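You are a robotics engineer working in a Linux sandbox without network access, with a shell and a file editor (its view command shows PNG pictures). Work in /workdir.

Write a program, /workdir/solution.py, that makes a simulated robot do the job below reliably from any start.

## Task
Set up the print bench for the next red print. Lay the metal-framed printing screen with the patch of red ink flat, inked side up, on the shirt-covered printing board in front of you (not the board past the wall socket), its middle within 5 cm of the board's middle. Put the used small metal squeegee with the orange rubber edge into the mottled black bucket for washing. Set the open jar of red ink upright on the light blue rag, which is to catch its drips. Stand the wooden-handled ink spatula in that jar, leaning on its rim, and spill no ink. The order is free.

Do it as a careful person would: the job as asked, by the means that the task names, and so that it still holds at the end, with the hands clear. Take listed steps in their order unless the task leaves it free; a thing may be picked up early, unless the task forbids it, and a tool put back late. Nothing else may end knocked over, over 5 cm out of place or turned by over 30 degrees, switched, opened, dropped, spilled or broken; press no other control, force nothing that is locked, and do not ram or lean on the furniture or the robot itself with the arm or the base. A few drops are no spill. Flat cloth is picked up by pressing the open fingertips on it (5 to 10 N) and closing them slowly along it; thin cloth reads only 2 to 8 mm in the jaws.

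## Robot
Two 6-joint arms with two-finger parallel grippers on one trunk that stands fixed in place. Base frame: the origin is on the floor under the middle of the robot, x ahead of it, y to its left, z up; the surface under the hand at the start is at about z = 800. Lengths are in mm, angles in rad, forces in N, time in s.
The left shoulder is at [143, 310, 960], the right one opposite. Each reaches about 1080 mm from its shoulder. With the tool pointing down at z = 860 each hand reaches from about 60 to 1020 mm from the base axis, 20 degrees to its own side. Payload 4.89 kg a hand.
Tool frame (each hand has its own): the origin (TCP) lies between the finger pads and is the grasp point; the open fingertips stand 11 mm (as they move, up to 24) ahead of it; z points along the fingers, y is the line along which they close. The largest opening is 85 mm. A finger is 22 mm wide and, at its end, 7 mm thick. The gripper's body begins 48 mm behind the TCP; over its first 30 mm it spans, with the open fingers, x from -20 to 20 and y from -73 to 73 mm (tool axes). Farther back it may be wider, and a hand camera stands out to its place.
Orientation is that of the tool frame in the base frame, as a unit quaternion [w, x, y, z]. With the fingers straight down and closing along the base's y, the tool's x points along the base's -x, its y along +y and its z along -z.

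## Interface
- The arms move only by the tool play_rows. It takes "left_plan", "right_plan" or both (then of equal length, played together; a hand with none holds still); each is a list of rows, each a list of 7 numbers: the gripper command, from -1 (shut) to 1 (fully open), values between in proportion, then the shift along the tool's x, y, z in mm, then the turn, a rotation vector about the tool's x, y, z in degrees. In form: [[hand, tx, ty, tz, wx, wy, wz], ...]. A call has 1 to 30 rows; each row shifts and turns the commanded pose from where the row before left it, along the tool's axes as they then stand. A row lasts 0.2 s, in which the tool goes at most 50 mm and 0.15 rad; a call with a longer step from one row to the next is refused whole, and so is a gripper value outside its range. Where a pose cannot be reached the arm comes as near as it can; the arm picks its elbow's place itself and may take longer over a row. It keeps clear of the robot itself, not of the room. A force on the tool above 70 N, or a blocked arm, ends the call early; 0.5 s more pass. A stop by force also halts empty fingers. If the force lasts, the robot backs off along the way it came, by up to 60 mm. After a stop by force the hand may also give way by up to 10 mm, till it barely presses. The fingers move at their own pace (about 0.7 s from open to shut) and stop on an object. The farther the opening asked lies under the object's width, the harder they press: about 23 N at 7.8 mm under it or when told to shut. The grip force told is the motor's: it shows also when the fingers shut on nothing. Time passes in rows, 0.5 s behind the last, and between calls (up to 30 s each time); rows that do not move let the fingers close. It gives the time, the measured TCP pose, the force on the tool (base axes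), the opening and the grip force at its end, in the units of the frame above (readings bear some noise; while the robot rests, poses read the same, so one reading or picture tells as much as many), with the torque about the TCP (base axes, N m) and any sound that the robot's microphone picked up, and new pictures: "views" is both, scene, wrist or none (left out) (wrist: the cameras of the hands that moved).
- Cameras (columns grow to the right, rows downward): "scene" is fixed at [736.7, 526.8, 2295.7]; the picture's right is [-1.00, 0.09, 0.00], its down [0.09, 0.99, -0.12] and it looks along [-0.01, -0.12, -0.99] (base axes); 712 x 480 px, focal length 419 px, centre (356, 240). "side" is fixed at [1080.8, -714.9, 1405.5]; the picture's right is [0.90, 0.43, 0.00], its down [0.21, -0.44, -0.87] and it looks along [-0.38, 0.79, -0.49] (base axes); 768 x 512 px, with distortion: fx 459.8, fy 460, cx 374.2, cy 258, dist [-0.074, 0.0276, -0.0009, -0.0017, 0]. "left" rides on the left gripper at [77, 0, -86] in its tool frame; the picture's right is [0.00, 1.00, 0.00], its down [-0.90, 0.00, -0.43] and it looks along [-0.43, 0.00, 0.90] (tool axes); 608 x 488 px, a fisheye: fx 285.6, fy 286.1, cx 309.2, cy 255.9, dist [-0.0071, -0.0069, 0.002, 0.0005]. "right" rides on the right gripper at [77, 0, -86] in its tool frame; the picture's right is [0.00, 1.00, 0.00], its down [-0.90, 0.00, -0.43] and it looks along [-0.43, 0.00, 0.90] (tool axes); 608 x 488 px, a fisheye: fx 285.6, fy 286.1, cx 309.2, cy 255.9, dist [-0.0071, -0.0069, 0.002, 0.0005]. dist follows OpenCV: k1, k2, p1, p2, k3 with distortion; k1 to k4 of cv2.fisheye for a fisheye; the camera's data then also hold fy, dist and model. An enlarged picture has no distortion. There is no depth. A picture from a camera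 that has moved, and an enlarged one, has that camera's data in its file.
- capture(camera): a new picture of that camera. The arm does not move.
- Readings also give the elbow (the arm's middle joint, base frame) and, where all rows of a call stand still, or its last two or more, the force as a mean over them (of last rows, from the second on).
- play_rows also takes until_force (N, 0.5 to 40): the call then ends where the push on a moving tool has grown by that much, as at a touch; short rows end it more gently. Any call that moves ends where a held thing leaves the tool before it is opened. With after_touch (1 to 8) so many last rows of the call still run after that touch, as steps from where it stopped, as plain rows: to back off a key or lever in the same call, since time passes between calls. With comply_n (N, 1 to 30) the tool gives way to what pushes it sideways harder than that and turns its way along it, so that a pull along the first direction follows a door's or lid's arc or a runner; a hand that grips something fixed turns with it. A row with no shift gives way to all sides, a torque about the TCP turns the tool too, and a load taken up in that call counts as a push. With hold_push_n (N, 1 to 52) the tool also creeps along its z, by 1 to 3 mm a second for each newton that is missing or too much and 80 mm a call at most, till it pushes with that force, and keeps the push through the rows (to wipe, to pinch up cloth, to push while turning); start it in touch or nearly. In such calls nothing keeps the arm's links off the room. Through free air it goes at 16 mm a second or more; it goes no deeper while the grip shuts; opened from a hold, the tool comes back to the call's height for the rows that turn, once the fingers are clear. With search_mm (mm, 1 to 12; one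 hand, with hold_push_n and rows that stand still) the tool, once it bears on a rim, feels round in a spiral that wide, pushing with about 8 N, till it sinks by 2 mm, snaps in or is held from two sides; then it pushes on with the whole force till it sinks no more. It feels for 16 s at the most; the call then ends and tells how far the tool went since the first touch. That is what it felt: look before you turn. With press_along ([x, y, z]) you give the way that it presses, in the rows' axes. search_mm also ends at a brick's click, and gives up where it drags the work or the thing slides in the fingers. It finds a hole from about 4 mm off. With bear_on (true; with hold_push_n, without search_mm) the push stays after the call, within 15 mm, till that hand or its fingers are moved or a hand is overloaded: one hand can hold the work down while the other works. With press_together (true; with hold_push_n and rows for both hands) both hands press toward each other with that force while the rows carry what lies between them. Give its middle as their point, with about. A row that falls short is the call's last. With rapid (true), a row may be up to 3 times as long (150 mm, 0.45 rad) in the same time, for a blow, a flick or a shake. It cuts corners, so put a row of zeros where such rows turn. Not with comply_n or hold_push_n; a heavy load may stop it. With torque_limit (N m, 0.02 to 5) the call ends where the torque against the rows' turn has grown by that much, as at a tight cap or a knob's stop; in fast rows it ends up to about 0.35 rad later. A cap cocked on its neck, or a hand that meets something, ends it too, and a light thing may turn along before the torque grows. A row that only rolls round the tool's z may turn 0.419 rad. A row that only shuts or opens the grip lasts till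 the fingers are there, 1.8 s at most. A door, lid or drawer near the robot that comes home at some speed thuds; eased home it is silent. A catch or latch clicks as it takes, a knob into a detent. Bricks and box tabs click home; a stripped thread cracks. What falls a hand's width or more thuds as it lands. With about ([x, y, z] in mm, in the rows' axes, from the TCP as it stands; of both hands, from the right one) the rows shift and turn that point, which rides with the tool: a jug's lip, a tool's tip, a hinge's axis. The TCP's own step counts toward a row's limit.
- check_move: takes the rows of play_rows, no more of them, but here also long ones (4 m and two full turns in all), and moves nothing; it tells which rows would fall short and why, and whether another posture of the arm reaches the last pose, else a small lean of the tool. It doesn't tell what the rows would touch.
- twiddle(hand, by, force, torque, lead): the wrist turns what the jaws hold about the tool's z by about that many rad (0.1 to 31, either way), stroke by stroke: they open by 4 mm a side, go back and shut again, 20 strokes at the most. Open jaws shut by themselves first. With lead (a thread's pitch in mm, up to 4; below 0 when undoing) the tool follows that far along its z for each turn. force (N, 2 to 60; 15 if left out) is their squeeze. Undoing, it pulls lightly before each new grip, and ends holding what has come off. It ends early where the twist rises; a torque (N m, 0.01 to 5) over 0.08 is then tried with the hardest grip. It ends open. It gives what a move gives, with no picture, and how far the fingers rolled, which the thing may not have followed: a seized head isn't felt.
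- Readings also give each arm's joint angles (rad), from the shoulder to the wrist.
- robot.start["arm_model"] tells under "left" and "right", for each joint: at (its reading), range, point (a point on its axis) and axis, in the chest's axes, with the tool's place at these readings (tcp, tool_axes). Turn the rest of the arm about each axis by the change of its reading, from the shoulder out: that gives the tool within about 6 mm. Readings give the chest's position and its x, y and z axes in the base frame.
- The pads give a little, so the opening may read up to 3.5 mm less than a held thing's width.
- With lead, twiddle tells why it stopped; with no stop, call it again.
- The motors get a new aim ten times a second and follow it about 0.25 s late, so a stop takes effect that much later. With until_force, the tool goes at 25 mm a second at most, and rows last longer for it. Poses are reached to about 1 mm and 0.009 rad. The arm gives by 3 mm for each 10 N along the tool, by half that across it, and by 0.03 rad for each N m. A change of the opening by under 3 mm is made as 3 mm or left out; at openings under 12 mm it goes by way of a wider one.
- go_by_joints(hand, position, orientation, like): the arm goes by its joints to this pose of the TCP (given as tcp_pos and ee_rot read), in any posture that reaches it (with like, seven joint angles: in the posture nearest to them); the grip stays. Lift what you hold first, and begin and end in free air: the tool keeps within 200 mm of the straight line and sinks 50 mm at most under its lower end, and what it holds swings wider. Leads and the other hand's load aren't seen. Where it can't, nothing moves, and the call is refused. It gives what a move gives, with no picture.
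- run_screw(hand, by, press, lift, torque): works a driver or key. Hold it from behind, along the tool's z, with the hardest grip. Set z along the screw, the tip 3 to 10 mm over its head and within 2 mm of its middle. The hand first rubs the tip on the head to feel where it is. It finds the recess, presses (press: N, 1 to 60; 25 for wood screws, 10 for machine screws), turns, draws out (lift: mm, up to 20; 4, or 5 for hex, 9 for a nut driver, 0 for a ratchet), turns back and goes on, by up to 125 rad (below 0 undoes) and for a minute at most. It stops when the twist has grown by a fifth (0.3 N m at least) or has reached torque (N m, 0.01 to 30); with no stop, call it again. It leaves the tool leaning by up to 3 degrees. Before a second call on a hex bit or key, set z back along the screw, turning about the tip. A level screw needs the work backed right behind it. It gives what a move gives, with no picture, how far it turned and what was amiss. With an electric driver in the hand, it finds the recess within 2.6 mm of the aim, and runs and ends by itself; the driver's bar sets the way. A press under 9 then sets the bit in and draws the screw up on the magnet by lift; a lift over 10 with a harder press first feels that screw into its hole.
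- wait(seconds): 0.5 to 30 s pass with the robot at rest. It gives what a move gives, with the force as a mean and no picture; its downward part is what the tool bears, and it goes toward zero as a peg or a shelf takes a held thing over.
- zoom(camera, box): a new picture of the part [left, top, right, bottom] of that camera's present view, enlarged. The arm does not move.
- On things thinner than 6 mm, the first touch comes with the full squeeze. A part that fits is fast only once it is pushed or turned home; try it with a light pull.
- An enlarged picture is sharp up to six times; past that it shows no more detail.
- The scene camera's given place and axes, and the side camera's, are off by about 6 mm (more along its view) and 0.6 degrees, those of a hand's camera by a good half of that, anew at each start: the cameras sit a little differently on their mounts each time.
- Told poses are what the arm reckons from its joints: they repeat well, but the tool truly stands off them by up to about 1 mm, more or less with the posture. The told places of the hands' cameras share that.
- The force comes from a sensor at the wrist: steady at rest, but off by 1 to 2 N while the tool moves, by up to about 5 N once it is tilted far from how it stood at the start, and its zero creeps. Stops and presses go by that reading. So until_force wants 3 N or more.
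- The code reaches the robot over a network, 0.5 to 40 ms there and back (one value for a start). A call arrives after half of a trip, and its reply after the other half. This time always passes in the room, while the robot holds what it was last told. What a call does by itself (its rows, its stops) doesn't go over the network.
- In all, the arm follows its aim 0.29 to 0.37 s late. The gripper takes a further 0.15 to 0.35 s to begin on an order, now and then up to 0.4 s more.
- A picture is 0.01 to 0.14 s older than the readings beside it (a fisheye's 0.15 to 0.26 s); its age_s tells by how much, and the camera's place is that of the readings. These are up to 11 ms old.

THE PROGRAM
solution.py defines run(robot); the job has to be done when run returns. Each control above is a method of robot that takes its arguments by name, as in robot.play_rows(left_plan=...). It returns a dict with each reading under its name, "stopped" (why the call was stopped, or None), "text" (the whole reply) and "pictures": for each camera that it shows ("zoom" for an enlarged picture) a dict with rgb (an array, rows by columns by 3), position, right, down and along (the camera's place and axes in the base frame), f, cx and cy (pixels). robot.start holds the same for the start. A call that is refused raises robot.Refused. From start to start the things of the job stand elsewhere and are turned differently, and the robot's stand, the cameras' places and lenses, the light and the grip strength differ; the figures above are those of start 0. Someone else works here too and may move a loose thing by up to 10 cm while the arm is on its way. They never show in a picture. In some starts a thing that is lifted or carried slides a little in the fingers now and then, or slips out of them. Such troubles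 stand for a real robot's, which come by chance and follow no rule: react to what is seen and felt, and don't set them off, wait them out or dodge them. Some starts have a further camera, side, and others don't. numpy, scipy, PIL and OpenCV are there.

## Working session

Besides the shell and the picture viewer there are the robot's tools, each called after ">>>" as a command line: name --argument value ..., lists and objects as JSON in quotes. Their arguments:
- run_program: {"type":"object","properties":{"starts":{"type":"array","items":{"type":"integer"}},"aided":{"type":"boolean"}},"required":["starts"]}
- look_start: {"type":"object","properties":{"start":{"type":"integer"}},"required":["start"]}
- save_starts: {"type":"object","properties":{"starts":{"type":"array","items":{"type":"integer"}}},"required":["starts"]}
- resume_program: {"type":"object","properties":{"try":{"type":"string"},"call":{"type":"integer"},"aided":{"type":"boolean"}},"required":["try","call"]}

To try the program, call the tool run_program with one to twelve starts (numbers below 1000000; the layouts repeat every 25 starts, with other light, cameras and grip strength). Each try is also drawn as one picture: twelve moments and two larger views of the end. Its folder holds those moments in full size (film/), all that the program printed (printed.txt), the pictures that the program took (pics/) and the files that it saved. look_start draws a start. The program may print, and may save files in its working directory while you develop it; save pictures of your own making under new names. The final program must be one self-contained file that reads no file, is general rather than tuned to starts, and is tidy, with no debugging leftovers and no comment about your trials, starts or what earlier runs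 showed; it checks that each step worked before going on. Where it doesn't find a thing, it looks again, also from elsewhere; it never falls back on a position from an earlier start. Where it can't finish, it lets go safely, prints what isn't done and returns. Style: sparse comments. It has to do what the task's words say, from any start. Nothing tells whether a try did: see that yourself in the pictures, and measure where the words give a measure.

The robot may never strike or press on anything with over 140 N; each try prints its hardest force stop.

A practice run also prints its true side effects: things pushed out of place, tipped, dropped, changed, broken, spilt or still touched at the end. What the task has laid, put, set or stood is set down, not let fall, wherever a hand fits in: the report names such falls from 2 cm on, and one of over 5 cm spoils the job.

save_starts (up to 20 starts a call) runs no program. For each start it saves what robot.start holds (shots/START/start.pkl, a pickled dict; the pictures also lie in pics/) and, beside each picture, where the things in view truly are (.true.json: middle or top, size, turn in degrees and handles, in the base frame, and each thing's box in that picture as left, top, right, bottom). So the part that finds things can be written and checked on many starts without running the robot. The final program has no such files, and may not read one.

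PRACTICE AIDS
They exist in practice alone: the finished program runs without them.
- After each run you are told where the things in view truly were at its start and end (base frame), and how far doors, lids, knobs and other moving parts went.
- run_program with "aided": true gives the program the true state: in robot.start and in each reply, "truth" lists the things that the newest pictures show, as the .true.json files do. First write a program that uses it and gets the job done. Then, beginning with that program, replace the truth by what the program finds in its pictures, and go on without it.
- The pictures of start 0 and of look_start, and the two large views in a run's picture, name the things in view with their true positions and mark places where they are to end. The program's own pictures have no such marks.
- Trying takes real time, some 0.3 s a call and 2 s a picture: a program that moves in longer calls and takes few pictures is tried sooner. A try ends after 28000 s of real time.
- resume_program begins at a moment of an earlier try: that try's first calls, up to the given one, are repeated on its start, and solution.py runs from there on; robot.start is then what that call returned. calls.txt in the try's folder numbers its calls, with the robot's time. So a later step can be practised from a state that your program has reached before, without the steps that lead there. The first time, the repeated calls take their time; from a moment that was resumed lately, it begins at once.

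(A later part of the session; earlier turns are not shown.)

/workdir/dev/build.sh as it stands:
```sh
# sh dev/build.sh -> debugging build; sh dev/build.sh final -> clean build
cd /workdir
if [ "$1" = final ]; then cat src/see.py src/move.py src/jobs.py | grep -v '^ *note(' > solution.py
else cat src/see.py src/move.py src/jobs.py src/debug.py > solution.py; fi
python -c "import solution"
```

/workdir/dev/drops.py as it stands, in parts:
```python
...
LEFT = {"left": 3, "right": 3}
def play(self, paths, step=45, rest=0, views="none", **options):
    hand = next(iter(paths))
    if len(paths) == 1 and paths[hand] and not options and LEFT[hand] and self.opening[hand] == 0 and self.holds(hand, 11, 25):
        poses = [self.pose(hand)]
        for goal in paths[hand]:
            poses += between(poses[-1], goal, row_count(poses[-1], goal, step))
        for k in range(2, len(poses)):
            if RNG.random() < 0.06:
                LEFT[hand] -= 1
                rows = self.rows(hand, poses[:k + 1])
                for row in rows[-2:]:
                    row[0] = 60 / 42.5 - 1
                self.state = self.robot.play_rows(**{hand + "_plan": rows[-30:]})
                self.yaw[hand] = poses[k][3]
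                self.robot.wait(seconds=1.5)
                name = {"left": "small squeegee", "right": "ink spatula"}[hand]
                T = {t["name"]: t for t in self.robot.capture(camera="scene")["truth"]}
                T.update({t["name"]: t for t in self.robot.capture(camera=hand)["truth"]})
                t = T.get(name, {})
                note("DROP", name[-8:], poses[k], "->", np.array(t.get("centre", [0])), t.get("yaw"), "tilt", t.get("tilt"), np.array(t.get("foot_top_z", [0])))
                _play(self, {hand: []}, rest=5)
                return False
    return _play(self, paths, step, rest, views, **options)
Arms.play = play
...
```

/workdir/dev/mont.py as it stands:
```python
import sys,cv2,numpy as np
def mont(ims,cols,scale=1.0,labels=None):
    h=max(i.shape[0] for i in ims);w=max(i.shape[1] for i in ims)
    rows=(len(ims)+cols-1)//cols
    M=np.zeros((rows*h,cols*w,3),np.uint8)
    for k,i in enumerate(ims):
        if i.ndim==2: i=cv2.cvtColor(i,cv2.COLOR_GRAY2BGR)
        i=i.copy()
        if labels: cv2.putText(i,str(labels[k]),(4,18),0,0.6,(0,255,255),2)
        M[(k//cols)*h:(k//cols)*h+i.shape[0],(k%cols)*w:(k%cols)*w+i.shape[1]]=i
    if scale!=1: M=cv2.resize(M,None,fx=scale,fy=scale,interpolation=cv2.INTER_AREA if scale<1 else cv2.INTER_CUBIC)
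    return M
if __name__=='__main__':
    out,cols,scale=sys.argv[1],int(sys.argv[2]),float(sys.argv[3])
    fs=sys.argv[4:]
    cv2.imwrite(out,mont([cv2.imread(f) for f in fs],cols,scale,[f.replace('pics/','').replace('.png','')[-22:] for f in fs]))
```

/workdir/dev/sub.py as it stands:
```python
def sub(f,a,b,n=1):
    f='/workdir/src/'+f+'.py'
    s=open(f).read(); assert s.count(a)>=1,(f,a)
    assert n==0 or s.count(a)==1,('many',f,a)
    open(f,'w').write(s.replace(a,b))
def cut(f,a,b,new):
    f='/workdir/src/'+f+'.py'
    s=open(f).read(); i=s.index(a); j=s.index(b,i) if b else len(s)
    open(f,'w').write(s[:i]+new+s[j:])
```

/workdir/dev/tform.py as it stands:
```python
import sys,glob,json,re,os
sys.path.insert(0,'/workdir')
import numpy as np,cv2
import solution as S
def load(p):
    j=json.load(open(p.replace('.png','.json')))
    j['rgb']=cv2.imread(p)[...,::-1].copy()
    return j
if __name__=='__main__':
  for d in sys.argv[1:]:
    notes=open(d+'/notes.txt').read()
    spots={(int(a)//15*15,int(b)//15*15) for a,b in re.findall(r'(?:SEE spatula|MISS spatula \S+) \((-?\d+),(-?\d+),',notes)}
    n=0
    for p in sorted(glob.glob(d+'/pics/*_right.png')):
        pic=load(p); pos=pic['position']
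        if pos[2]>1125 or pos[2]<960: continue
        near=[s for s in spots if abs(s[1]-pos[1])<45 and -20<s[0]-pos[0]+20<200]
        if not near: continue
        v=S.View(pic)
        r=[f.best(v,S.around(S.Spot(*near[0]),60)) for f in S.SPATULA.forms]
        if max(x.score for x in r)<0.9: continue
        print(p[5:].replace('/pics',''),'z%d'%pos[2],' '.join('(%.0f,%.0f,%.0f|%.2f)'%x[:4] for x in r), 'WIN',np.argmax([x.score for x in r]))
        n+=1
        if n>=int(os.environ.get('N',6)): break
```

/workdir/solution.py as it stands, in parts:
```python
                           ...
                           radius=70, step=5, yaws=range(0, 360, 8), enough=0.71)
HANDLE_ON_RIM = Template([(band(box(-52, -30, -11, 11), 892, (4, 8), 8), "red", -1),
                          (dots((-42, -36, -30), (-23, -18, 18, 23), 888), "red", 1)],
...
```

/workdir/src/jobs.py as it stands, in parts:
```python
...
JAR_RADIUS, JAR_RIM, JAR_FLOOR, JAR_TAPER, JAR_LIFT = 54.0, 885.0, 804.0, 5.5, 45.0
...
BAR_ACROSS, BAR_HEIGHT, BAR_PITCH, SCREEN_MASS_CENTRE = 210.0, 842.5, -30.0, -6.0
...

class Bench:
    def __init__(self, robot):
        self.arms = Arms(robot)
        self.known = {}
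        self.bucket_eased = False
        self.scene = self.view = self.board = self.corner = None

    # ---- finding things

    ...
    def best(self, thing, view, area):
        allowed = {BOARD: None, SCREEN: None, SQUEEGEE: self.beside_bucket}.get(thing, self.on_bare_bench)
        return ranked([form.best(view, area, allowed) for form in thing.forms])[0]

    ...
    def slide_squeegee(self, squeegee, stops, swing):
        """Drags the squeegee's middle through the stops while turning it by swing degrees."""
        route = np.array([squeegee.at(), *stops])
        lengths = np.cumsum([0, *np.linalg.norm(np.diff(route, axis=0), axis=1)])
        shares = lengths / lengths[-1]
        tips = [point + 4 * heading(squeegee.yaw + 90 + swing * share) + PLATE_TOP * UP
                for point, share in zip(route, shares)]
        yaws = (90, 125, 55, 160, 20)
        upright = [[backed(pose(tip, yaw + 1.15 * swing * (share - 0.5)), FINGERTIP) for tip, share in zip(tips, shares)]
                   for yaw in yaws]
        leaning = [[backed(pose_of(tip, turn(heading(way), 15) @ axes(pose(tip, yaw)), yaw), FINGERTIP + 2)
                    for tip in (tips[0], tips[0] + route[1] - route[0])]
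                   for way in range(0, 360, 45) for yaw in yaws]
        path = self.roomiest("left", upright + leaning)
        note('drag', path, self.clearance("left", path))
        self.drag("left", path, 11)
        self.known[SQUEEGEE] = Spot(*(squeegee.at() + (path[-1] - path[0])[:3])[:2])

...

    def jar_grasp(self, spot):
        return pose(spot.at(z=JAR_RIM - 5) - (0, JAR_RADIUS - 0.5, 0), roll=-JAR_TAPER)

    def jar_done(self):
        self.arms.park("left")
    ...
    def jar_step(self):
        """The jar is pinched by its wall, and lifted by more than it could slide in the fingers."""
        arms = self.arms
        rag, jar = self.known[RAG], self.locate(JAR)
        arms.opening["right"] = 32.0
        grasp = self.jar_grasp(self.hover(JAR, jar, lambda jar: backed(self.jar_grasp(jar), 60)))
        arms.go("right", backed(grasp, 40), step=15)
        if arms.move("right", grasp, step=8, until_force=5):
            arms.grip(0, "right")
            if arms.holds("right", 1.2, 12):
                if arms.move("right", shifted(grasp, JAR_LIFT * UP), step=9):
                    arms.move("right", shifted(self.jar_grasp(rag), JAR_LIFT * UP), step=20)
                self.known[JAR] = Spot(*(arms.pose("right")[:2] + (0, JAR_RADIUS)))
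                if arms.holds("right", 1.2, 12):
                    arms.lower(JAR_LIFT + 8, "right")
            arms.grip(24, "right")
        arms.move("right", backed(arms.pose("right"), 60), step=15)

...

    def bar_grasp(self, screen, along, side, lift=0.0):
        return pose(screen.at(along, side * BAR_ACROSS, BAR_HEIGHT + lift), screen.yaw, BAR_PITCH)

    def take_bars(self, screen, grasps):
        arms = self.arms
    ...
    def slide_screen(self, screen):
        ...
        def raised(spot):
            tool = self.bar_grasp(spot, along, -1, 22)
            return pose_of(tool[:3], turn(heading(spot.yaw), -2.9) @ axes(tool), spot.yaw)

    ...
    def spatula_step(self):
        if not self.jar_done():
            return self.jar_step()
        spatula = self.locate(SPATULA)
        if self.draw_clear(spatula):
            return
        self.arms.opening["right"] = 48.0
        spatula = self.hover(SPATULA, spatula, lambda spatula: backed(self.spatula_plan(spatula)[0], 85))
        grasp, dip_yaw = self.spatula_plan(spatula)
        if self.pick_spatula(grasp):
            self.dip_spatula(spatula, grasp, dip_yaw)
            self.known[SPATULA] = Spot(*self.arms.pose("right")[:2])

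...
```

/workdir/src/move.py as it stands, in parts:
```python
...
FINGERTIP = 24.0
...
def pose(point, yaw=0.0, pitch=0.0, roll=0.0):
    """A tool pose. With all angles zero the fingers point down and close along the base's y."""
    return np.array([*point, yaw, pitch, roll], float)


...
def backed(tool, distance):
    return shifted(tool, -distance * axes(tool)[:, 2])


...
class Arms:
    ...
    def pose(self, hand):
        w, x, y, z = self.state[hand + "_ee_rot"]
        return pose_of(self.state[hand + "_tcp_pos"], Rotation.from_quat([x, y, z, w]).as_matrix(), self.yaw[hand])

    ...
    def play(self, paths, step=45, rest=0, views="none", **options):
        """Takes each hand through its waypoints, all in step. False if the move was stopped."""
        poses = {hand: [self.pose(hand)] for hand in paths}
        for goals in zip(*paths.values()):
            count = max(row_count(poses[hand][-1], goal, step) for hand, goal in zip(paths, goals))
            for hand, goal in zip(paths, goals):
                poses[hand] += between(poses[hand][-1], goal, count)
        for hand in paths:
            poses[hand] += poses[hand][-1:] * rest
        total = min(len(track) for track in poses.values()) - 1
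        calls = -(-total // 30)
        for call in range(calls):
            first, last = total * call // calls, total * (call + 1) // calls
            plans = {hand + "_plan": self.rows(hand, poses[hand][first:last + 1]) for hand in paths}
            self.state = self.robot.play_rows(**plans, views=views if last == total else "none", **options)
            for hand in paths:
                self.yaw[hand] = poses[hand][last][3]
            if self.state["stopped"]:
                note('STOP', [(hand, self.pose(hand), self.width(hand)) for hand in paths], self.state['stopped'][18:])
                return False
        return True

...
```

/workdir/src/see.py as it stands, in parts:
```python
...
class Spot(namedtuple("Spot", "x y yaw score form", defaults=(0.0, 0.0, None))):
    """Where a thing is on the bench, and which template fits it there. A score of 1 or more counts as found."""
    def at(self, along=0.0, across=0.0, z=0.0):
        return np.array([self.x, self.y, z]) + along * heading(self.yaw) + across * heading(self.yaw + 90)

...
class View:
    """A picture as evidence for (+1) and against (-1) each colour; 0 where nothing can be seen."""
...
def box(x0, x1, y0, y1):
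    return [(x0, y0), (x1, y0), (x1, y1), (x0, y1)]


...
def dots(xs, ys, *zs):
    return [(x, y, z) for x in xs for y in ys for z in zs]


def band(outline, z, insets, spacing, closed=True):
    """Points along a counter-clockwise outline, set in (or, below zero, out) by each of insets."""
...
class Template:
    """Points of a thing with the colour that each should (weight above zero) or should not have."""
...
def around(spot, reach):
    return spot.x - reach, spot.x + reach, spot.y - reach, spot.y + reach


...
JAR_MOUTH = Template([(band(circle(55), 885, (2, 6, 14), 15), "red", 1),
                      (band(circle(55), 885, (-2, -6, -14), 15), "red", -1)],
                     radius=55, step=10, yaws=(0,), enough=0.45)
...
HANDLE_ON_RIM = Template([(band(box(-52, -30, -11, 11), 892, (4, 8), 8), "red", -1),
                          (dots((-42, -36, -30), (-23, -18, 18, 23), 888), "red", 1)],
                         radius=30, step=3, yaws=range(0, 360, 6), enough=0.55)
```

```bash
cd /workdir/dev && python - <<'E'
from sub import *
J='jobs'
sub('move','step=45, rest=0, views="none", **options):','step=45, rest=0, **options):')
sub('move','(**plans, views=views if last == total else "none", **options)','(**plans, **options)')
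sub(J,'''    def jar_grasp(self, spot):
        return pose(spot.at(z=JAR_RIM - 5) - (0, JAR_RADIUS - 0.5, 0), roll=-JAR_TAPER)

''','')
sub(J,'''    def bar_grasp(self, screen, along, side, lift=0.0):
        return pose(screen.at(along, side * BAR_ACROSS, BAR_HEIGHT + lift), screen.yaw, BAR_PITCH)

''','')
sub(J,'self.jar_grasp','jar_grasp',0); sub(J,'self.bar_grasp','bar_grasp',0)
sub(J,'class Bench:','''def jar_grasp(spot):
    return pose(spot.at(z=JAR_RIM - 5) - (0, JAR_RADIUS - 0.5, 0), roll=-JAR_TAPER)


def bar_grasp(screen, along, side, lift=0.0):
    return pose(screen.at(along, side * BAR_ACROSS, BAR_HEIGHT + lift), screen.yaw, BAR_PITCH)


class Bench:''')
sub(J,'''        upright = [[backed(pose(tip, yaw + 1.15 * swing * (share - 0.5)), FINGERTIP) for tip, share in zip(tips, shares)]
                   for yaw in yaws]
''','''        upright = [[backed(pose(tip, yaw + 1.15 * swing * (share - 0.5)), FINGERTIP)
                    for tip, share in zip(tips, shares)] for yaw in yaws]
''')
sub(J,'''            return self.jar_step()
        spatula =''','''            self.jar_step()
            return
        spatula =''')
E
cd /workdir; sed -i 's/, views="none", \*\*options):/, **options):/; s/step, rest, views, \*\*options/step, rest, **options/' dev/drops.py; sh dev/build.sh; cat > dev/thandle.py <<'E'
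import sys,glob,re
sys.path.insert(0,'/workdir'); sys.path.insert(0,'/workdir/dev')
from tform import *
NEW = S.Template([(S.band(S.box(-52, -30, -11, 11), 892, (4, 8), 8), "red", -2),
                  (S.band(S.box(-52, -30, -11, 11), 892, (4, 8), 8), "warm", 1),
                  (S.dots((-42, -36, -30), (-23, -18, 18, 23), 888), "red", 2)],
                 radius=30, step=3, yaws=range(0, 360, 6), enough=0.65)
for d in sys.argv[1:]:
    m=re.findall(r'SEE jar \((-?\d+),(-?\d+),',open(d+'/notes.txt').read())
    if not m: continue
    j=S.Spot(*map(float,m[-1])); out=[]
    for p in sorted(glob.glob(d+'/pics/*_right.png'),key=lambda p:int(p.split('/')[-1].split('_')[0])):
        pic=load(p); pos=pic['position']
        if abs(pos[2]-1136)>6 or abs(pos[1]-j.y)>20 or abs(pos[0]+37-j.x)>20: continue
        v=S.View(pic); jar=S.JAR_MOUTH.best(v,S.around(j,20))
        if jar.score<1: continue
        out.append('%.2f/%.2f'%(S.HANDLE_ON_RIM.best(v,S.around(jar,0)).score,NEW.best(v,S.around(jar,0)).score))
    print(d[5:],out[:1],out[-2:])
E
python dev/thandle.py runs/02[2347]_start*
```

```text
022_start52 ['0.24/0.39'] ['0.17/0.37', '1.82/1.54']
022_start54 ['0.53/0.49'] ['0.53/0.49', '1.82/1.54']
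022_start55 ['0.53/0.49'] ['0.53/0.49', '1.82/1.54']
022_start56 ['0.53/0.49'] ['0.53/0.49', '1.82/1.54']
022_start58 ['0.27/0.38'] ['0.27/0.40', '0.25/0.39']
022_start59 ['0.53/0.49'] ['0.26/0.39', '1.82/1.54']
022_start60 ['0.18/0.37'] ['0.20/0.37', '1.82/1.54']
022_start61 ['0.27/0.39'] ['0.29/0.39', '1.82/1.54']
022_start62 ['0.26/0.39'] ['0.27/0.40', '1.82/1.54']
022_start63 ['0.53/0.49'] ['0.53/0.49', '1.82/1.54']
023_start58 ['0.53/0.49'] ['0.53/0.49', '1.82/1.54']
023_start60 ['0.19/0.37'] ['0.20/0.38', '1.82/1.54']
023_start63 ['0.51/0.48'] ['0.52/0.48', '1.82/1.54']
023_start64 ['0.20/0.37'] ['0.23/0.38', '1.82/1.54']
023_start65 ['0.18/0.37'] ['0.20/0.37', '1.82/1.54']
023_start66 ['0.27/0.40'] ['0.36/0.42', '1.82/1.54']
024_start16 ['0.35/0.42'] ['0.42/0.45', '1.82/1.54']
024_start17 ['0.53/0.49'] ['0.53/0.49', '1.82/1.54']
024_start18 ['0.27/0.40'] ['0.35/0.43', '0.35/0.43']
024_start20 ['0.53/0.48'] ['0.53/0.49', '0.53/0.49']
024_start21 ['0.53/0.31'] ['0.53/0.31', '0.53/0.31']
024_start23 ['0.53/0.31'] ['0.53/0.31']
024_start24 ['0.53/0.49'] ['0.18/0.37', '0.21/0.38']
024_start9 ['0.31/0.41'] ['0.27/0.40', '1.82/1.54']
027_start14 ['0.15/0.36'] ['0.19/0.37', '1.82/1.54']
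027_start17 ['0.53/0.49'] ['0.53/0.49', '1.82/1.54']
027_start20 ['0.53/0.49'] ['0.52/0.49', '1.82/1.54']
027_start21 ['0.34/0.42'] ['0.24/0.40', '1.82/1.54']
027_start23 ['0.33/0.41'] ['0.53/0.49', '1.82/1.54']
027_start24 ['0.53/0.49'] ['0.53/0.49', '1.82/1.54']
027_start4 ['0.52/0.48'] ['0.53/0.48', '1.82/1.54']
027_start7 ['0.53/0.49'] ['0.52/0.48', '1.82/1.54']
```

```bash
cd /workdir/dev && python - <<'E'
from sub import *
cut('see','HANDLE_ON_RIM =',None,'''HANDLE_ON_RIM = Template([(band(box(-52, -30, -11, 11), 892, (4, 8), 8), "red", -2),
                          (band(box(-52, -30, -11, 11), 892, (4, 8), 8), "warm", 1),
                          (dots((-42, -36, -30), (-23, -18, 18, 23), 888), "red", 2)],
                         radius=30, step=3, yaws=range(0, 360, 6), enough=0.65)
''')
E
cd /workdir; sh dev/build.sh final; awk 'length>120{print FNR": "length}' solution.py; grep -c note solution.py; md5sum solution.py
```

```text
0
243ab77cd851850ea4ecad25eeca1b06  solution.py
```

>>> run_program --starts '[100,101,102,103,104,105,106,107,108,109,110,111]'

```text
start 100: the program ran to its end; ended at 218 s after 111 calls; force stops 0; side effects: none; picture: runs/031_start100/film.png
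truly, at the start (base frame, mm): inking screen middle [931.0, 780.0, 827.0], turned -90.0 degrees; left platen top [928.0, 140.0, 812.0], turned -90.0 degrees; small squeegee middle [373.0, 896.0, 810.0], turned 149.0 degrees; small bucket middle [388.0, 639.0, 880.0], turned 86.0 degrees; red ink jar middle [366.0, 10.0, 843.0], turned 26.0 degrees; wiping rag middle [450.0, 211.0, 802.0], its own corners [[345.0, 298.0, 800.0], [360.0, 107.0, 800.0], [551.0, 126.0, 800.0], [535.0, 315.0, 800.0]], 96% lying open; ink spatula middle [363.0, -100.0, 808.0], turned 0.0 degrees; red jar top [366.0, 10.0, 804.0], turned 26.0 degrees
truly, at the end (base frame, mm): inking screen middle [913.0, 134.0, 829.0], turned -89.0 degrees; left platen top [928.0, 140.0, 812.0], turned -90.0 degrees; small squeegee middle [393.0, 643.0, 859.0], turned -14.0 degrees; small bucket middle [388.0, 639.0, 880.0], turned 86.0 degrees; red ink jar middle [452.0, 204.0, 843.0], turned 21.0 degrees; wiping rag middle [450.0, 211.0, 801.0], its own corners [[344.0, 300.0, 800.0], [359.0, 106.0, 800.0], [553.0, 125.0, 800.0], [537.0, 318.0, 800.0]], 99% lying open; ink spatula middle [452.0, 173.0, 878.0], turned 90.0 degrees; red jar top [452.0, 205.0, 805.0], turned 21.0 degrees
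The bench is set up.

start 101: the program ran to its end; ended at 212 s after 103 calls; force stops 0; side effects: none; picture: runs/031_start101/film.png
truly, at the start (base frame, mm): inking screen middle [981.0, 730.0, 827.0], turned -90.0 degrees; left platen top [978.0, 90.0, 812.0], turned -90.0 degrees; small squeegee middle [488.0, 897.0, 810.0], turned 1.0 degrees; small bucket middle [488.0, 487.0, 880.0], turned 67.0 degrees; red ink jar middle [531.0, -256.0, 843.0], turned -164.0 degrees; wiping rag middle [500.0, 161.0, 802.0], its own corners [[395.0, 248.0, 800.0], [410.0, 57.0, 800.0], [601.0, 76.0, 800.0], [585.0, 265.0, 800.0]], 96% lying open; ink spatula middle [413.0, -150.0, 808.0], turned 0.0 degrees; red jar top [531.0, -256.0, 804.0], turned -164.0 degrees
truly, at the end (base frame, mm): inking screen middle [964.0, 90.0, 829.0], turned -90.0 degrees; left platen top [978.0, 90.0, 812.0], turned -90.0 degrees; small squeegee middle [491.0, 478.0, 859.0], turned -52.0 degrees; small bucket middle [488.0, 487.0, 880.0], turned 67.0 degrees; red ink jar middle [501.0, 159.0, 843.0], turned -165.0 degrees; wiping rag middle [500.0, 161.0, 801.0], its own corners [[394.0, 250.0, 800.0], [409.0, 56.0, 800.0], [602.0, 75.0, 800.0], [587.0, 268.0, 800.0]], 99% lying open; ink spatula middle [503.0, 128.0, 878.0], turned 91.0 degrees; red jar top [501.0, 160.0, 805.0], turned -165.0 degrees
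The bench is set up.

start 102: the program ran to its end; ended at 219 s after 111 calls; force stops 0; side effects: none; picture: runs/031_start102/film.png
truly, at the start (base frame, mm): inking screen middle [931.0, 730.0, 827.0], turned -90.0 degrees; left platen top [928.0, 90.0, 812.0], turned -90.0 degrees; small squeegee middle [533.0, 733.0, 810.0], turned 171.0 degrees; small bucket middle [444.0, 443.0, 880.0], turned -67.0 degrees; red ink jar middle [506.0, -24.0, 843.0], turned -26.0 degrees; wiping rag middle [450.0, 161.0, 802.0], its own corners [[345.0, 248.0, 800.0], [360.0, 57.0, 800.0], [551.0, 76.0, 800.0], [535.0, 265.0, 800.0]], 96% lying open; ink spatula middle [363.0, -150.0, 808.0], turned 0.0 degrees; red jar top [506.0, -24.0, 804.0], turned -26.0 degrees
truly, at the end (base frame, mm): inking screen middle [916.0, 89.0, 829.0], turned -90.0 degrees; left platen top [928.0, 90.0, 812.0], turned -90.0 degrees; small squeegee middle [444.0, 448.0, 859.0], turned -15.0 degrees; small bucket middle [444.0, 443.0, 880.0], turned -67.0 degrees; red ink jar middle [448.0, 154.0, 843.0], turned -22.0 degrees; wiping rag middle [450.0, 161.0, 801.0], its own corners [[344.0, 250.0, 800.0], [359.0, 56.0, 800.0], [553.0, 76.0, 800.0], [537.0, 268.0, 800.0]], 99% lying open; ink spatula middle [446.0, 123.0, 878.0], turned 85.0 degrees; red jar top [448.0, 154.0, 805.0], turned -22.0 degrees
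The bench is set up.

start 103: the program ran to its end; ended at 233 s after 119 calls; force stops 0; side effects: none; picture: runs/031_start103/film.png
truly, at the start (base frame, mm): inking screen middle [931.0, 730.0, 827.0], turned -90.0 degrees; left platen top [928.0, 90.0, 812.0], turned -90.0 degrees; small squeegee middle [411.0, 920.0, 810.0], turned 119.0 degrees; small bucket middle [450.0, 453.0, 880.0], turned -1.0 degrees; red ink jar middle [359.0, -23.0, 843.0], turned -55.0 degrees; wiping rag middle [450.0, 161.0, 802.0], its own corners [[345.0, 248.0, 800.0], [360.0, 57.0, 800.0], [551.0, 76.0, 800.0], [535.0, 265.0, 800.0]], 96% lying open; ink spatula middle [363.0, -150.0, 808.0], turned 0.0 degrees; red jar top [359.0, -23.0, 804.0], turned -55.0 degrees
truly, at the end (base frame, mm): inking screen middle [920.0, 96.0, 829.0], turned -90.0 degrees; left platen top [928.0, 90.0, 812.0], turned -90.0 degrees; small squeegee middle [442.0, 453.0, 859.0], turned -14.0 degrees; small bucket middle [450.0, 453.0, 880.0], turned -1.0 degrees; red ink jar middle [446.0, 158.0, 843.0], turned -51.0 degrees; wiping rag middle [450.0, 162.0, 801.0], its own corners [[344.0, 251.0, 800.0], [360.0, 56.0, 800.0], [552.0, 76.0, 800.0], [537.0, 268.0, 800.0]], 98% lying open; ink spatula middle [445.0, 127.0, 878.0], turned 88.0 degrees; red jar top [446.0, 158.0, 805.0], turned -51.0 degrees
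The bench is set up.

start 104: the program ran to its end; ended at 256 s after 127 calls; force stops 0; side effects: none; picture: runs/031_start104/film.png
truly, at the start (base frame, mm): inking screen middle [981.0, 730.0, 827.0], turned -90.0 degrees; left platen top [978.0, 90.0, 812.0], turned -90.0 degrees; small squeegee middle [480.0, 756.0, 810.0], turned -72.0 degrees; small bucket middle [449.0, 444.0, 880.0], turned 170.0 degrees; red ink jar middle [463.0, -31.0, 843.0], turned -153.0 degrees; wiping rag middle [500.0, 161.0, 802.0], its own corners [[395.0, 248.0, 800.0], [410.0, 57.0, 800.0], [601.0, 76.0, 800.0], [585.0, 265.0, 800.0]], 96% lying open; ink spatula middle [413.0, -150.0, 808.0], turned 0.0 degrees; red jar top [463.0, -31.0, 804.0], turned -153.0 degrees
truly, at the end (base frame, mm): inking screen middle [966.0, 90.0, 829.0], turned -90.0 degrees; left platen top [978.0, 90.0, 812.0], turned -90.0 degrees; small squeegee middle [449.0, 433.0, 859.0], turned -8.0 degrees; small bucket middle [449.0, 444.0, 880.0], turned 170.0 degrees; red ink jar middle [495.0, 156.0, 843.0], turned -150.0 degrees; wiping rag middle [500.0, 161.0, 801.0], its own corners [[394.0, 250.0, 800.0], [409.0, 56.0, 800.0], [602.0, 76.0, 800.0], [587.0, 268.0, 800.0]], 99% lying open; ink spatula middle [494.0, 125.0, 879.0], turned 89.0 degrees; red jar top [495.0, 156.0, 805.0], turned -150.0 degrees
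The bench is set up.

start 105: the program ran to its end; ended at 224 s after 113 calls; force stops 0; side effects: none; picture: runs/031_start105/film.png
truly, at the start (base frame, mm): inking screen middle [981.0, 680.0, 827.0], turned -90.0 degrees; left platen top [978.0, 40.0, 812.0], turned -90.0 degrees; small squeegee middle [529.0, 837.0, 810.0], turned 142.0 degrees; small bucket middle [487.0, 451.0, 880.0], turned 67.0 degrees; red ink jar middle [434.0, -78.0, 843.0], turned -178.0 degrees; wiping rag middle [500.0, 111.0, 802.0], its own corners [[395.0, 198.0, 800.0], [410.0, 7.0, 800.0], [601.0, 26.0, 800.0], [585.0, 215.0, 800.0]], 96% lying open; ink spatula middle [413.0, -200.0, 808.0], turned 0.0 degrees; red jar top [434.0, -78.0, 804.0], turned -178.0 degrees
truly, at the end (base frame, mm): inking screen middle [967.0, 45.0, 829.0], turned -90.0 degrees; left platen top [978.0, 40.0, 812.0], turned -90.0 degrees; small squeegee middle [483.0, 442.0, 859.0], turned 3.0 degrees; small bucket middle [487.0, 451.0, 880.0], turned 67.0 degrees; red ink jar middle [497.0, 110.0, 843.0], turned -178.0 degrees; wiping rag middle [500.0, 112.0, 801.0], its own corners [[394.0, 201.0, 800.0], [409.0, 6.0, 800.0], [602.0, 26.0, 800.0], [587.0, 218.0, 800.0]], 98% lying open; ink spatula middle [497.0, 79.0, 879.0], turned 90.0 degrees; red jar top [497.0, 110.0, 805.0], turned -178.0 degrees
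The bench is set up.

start 106: the program ran to its end; ended at 259 s after 126 calls; force stops 0; side effects: none; picture: runs/031_start106/film.png
truly, at the start (base frame, mm): inking screen middle [931.0, 730.0, 827.0], turned -90.0 degrees; left platen top [928.0, 90.0, 812.0], turned -90.0 degrees; small squeegee middle [375.0, 779.0, 810.0], turned 24.0 degrees; small bucket middle [435.0, 456.0, 880.0], turned -90.0 degrees; red ink jar middle [436.0, -13.0, 843.0], turned -98.0 degrees; wiping rag middle [450.0, 161.0, 802.0], its own corners [[345.0, 248.0, 800.0], [360.0, 57.0, 800.0], [551.0, 76.0, 800.0], [535.0, 265.0, 800.0]], 96% lying open; ink spatula middle [363.0, -150.0, 808.0], turned 0.0 degrees; red jar top [436.0, -13.0, 804.0], turned -98.0 degrees
truly, at the end (base frame, mm): inking screen middle [919.0, 83.0, 829.0], turned -90.0 degrees; left platen top [928.0, 90.0, 812.0], turned -90.0 degrees; small squeegee middle [441.0, 447.0, 859.0], turned 55.0 degrees; small bucket middle [435.0, 456.0, 880.0], turned -90.0 degrees; red ink jar middle [445.0, 158.0, 843.0], turned -95.0 degrees; wiping rag middle [450.0, 161.0, 801.0], its own corners [[344.0, 251.0, 800.0], [359.0, 56.0, 800.0], [552.0, 75.0, 800.0], [537.0, 268.0, 800.0]], 99% lying open; ink spatula middle [444.0, 127.0, 879.0], turned 90.0 degrees; red jar top [445.0, 158.0, 805.0], turned -95.0 degrees
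The bench is set up.

start 107: the program ran to its end; ended at 230 s after 111 calls; force stops 0; side effects: none; picture: runs/031_start107/film.png
truly, at the start (base frame, mm): inking screen middle [981.0, 780.0, 827.0], turned -90.0 degrees; left platen top [978.0, 140.0, 812.0], turned -90.0 degrees; small squeegee middle [427.0, 815.0, 810.0], turned 12.0 degrees; small bucket middle [500.0, 470.0, 880.0], turned -90.0 degrees; red ink jar middle [500.0, 10.0, 843.0], turned -90.0 degrees; wiping rag middle [500.0, 211.0, 802.0], its own corners [[395.0, 298.0, 800.0], [410.0, 107.0, 800.0], [601.0, 126.0, 800.0], [585.0, 315.0, 800.0]], 96% lying open; ink spatula middle [413.0, -100.0, 808.0], turned 0.0 degrees; red jar top [500.0, 10.0, 804.0], turned -90.0 degrees
truly, at the end (base frame, mm): inking screen middle [966.0, 141.0, 829.0], turned -90.0 degrees; left platen top [978.0, 140.0, 812.0], turned -90.0 degrees; small squeegee middle [496.0, 468.0, 859.0], turned -6.0 degrees; small bucket middle [500.0, 470.0, 880.0], turned -90.0 degrees; red ink jar middle [500.0, 208.0, 843.0], turned -91.0 degrees; wiping rag middle [500.0, 212.0, 801.0], its own corners [[394.0, 300.0, 800.0], [409.0, 106.0, 800.0], [602.0, 125.0, 800.0], [587.0, 318.0, 800.0]], 98% lying open; ink spatula middle [503.0, 177.0, 878.0], turned 97.0 degrees; red jar top [500.0, 209.0, 805.0], turned -91.0 degrees
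The bench is set up.

start 108: the program ran to its end; ended at 294 s after 150 calls; force stops 0; side effects: none; picture: runs/031_start108/film.png
truly, at the start (base frame, mm): inking screen middle [981.0, 780.0, 827.0], turned -90.0 degrees; left platen top [978.0, 140.0, 812.0], turned -90.0 degrees; small squeegee middle [481.0, 806.0, 810.0], turned -180.0 degrees; small bucket middle [482.0, 493.0, 880.0], turned 145.0 degrees; red ink jar middle [552.0, 25.0, 843.0], turned -158.0 degrees; wiping rag middle [500.0, 211.0, 802.0], its own corners [[395.0, 298.0, 800.0], [410.0, 107.0, 800.0], [601.0, 126.0, 800.0], [585.0, 315.0, 800.0]], 96% lying open; ink spatula middle [413.0, -100.0, 808.0], turned 0.0 degrees; red jar top [552.0, 25.0, 804.0], turned -158.0 degrees
truly, at the end (base frame, mm): inking screen middle [965.0, 138.0, 829.0], turned -90.0 degrees; left platen top [978.0, 140.0, 812.0], turned -90.0 degrees; small squeegee middle [483.0, 497.0, 859.0], turned -2.0 degrees; small bucket middle [482.0, 493.0, 880.0], turned 145.0 degrees; red ink jar middle [505.0, 207.0, 843.0], turned -165.0 degrees; wiping rag middle [500.0, 211.0, 801.0], its own corners [[394.0, 300.0, 800.0], [409.0, 106.0, 800.0], [602.0, 125.0, 800.0], [587.0, 318.0, 800.0]], 99% lying open; ink spatula middle [507.0, 176.0, 878.0], turned 91.0 degrees; red jar top [505.0, 207.0, 805.0], turned -165.0 degrees
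The bench is set up.

start 109: the program ran to its end; ended at 251 s after 127 calls; force stops 0; side effects: none; picture: runs/031_start109/film.png
truly, at the start (base frame, mm): inking screen middle [981.0, 730.0, 827.0], turned -90.0 degrees; left platen top [978.0, 90.0, 812.0], turned -90.0 degrees; small squeegee middle [582.0, 765.0, 810.0], turned 74.0 degrees; small bucket middle [484.0, 465.0, 880.0], turned -139.0 degrees; red ink jar middle [578.0, -22.0, 843.0], turned -177.0 degrees; wiping rag middle [500.0, 161.0, 802.0], its own corners [[395.0, 248.0, 800.0], [410.0, 57.0, 800.0], [601.0, 76.0, 800.0], [585.0, 265.0, 800.0]], 96% lying open; ink spatula middle [413.0, -150.0, 808.0], turned 0.0 degrees; red jar top [578.0, -22.0, 804.0], turned -177.0 degrees
truly, at the end (base frame, mm): inking screen middle [968.0, 85.0, 829.0], turned -90.0 degrees; left platen top [978.0, 90.0, 812.0], turned -90.0 degrees; small squeegee middle [486.0, 458.0, 859.0], turned 10.0 degrees; small bucket middle [484.0, 465.0, 880.0], turned -139.0 degrees; red ink jar middle [498.0, 162.0, 843.0], turned -175.0 degrees; wiping rag middle [500.0, 162.0, 801.0], its own corners [[394.0, 251.0, 800.0], [409.0, 56.0, 800.0], [602.0, 75.0, 800.0], [587.0, 268.0, 800.0]], 98% lying open; ink spatula middle [497.0, 131.0, 878.0], turned 88.0 degrees; red jar top [498.0, 162.0, 805.0], turned -175.0 degrees
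The bench is set up.

start 110: the program ran to its end; ended at 234 s after 113 calls; force stops 0; side effects: none; picture: runs/031_start110/film.png
truly, at the start (base frame, mm): inking screen middle [981.0, 730.0, 827.0], turned -90.0 degrees; left platen top [978.0, 90.0, 812.0], turned -90.0 degrees; small squeegee middle [526.0, 857.0, 810.0], turned 12.0 degrees; small bucket middle [483.0, 455.0, 880.0], turned -134.0 degrees; red ink jar middle [446.0, -248.0, 843.0], turned 94.0 degrees; wiping rag middle [500.0, 161.0, 802.0], its own corners [[395.0, 248.0, 800.0], [410.0, 57.0, 800.0], [601.0, 76.0, 800.0], [585.0, 265.0, 800.0]], 96% lying open; ink spatula middle [413.0, -150.0, 808.0], turned 0.0 degrees; red jar top [446.0, -248.0, 804.0], turned 94.0 degrees
truly, at the end (base frame, mm): inking screen middle [962.0, 85.0, 829.0], turned -89.0 degrees; left platen top [978.0, 90.0, 812.0], turned -90.0 degrees; small squeegee middle [487.0, 446.0, 859.0], turned 7.0 degrees; small bucket middle [483.0, 455.0, 880.0], turned -134.0 degrees; red ink jar middle [500.0, 155.0, 843.0], turned 99.0 degrees; wiping rag middle [500.0, 161.0, 801.0], its own corners [[394.0, 250.0, 800.0], [409.0, 56.0, 800.0], [603.0, 76.0, 800.0], [587.0, 268.0, 800.0]], 99% lying open; ink spatula middle [499.0, 124.0, 878.0], turned 87.0 degrees; red jar top [500.0, 155.0, 805.0], turned 99.0 degrees
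The bench is set up.

start 111: the program ran to its end; ended at 259 s after 135 calls; force stops 0; side effects: none; picture: runs/031_start111/film.png
truly, at the start (base frame, mm): inking screen middle [981.0, 680.0, 827.0], turned -90.0 degrees; left platen top [978.0, 40.0, 812.0], turned -90.0 degrees; small squeegee middle [562.0, 798.0, 810.0], turned 67.0 degrees; small bucket middle [495.0, 427.0, 880.0], turned 16.0 degrees; red ink jar middle [537.0, -100.0, 843.0], turned 5.0 degrees; wiping rag middle [500.0, 111.0, 802.0], its own corners [[395.0, 198.0, 800.0], [410.0, 7.0, 800.0], [601.0, 26.0, 800.0], [585.0, 215.0, 800.0]], 96% lying open; ink spatula middle [413.0, -200.0, 808.0], turned 0.0 degrees; red jar top [537.0, -100.0, 804.0], turned 5.0 degrees
truly, at the end (base frame, mm): inking screen middle [964.0, 36.0, 829.0], turned -90.0 degrees; left platen top [978.0, 40.0, 812.0], turned -90.0 degrees; small squeegee middle [497.0, 418.0, 859.0], turned -67.0 degrees; small bucket middle [495.0, 427.0, 880.0], turned 16.0 degrees; red ink jar middle [500.0, 107.0, 843.0], turned 8.0 degrees; wiping rag middle [500.0, 112.0, 801.0], its own corners [[394.0, 201.0, 800.0], [409.0, 6.0, 800.0], [602.0, 26.0, 800.0], [587.0, 218.0, 800.0]], 98% lying open; ink spatula middle [500.0, 76.0, 878.0], turned 89.0 degrees; red jar top [500.0, 107.0, 805.0], turned 8.0 degrees
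The bench is set up.
```

```bash
cd /workdir; cat > dev/ends.py <<'E'
import sys,glob,cv2
sys.path.insert(0,'/workdir/dev')
from mont import mont
ds=sorted(d for a in sys.argv[1:] for d in glob.glob('runs/%s_*'%a))
ims=[]
for d in ds:
    ims.append(cv2.imread(sorted(glob.glob(d+'/film/*.png'))[-1])[40:440,90:600])
cv2.imwrite('/tmp/ends.png',mont(ims,4,0.9,[d[5:] for d in ds]))
E
python dev/ends.py 031
```

```text
(no output)
```

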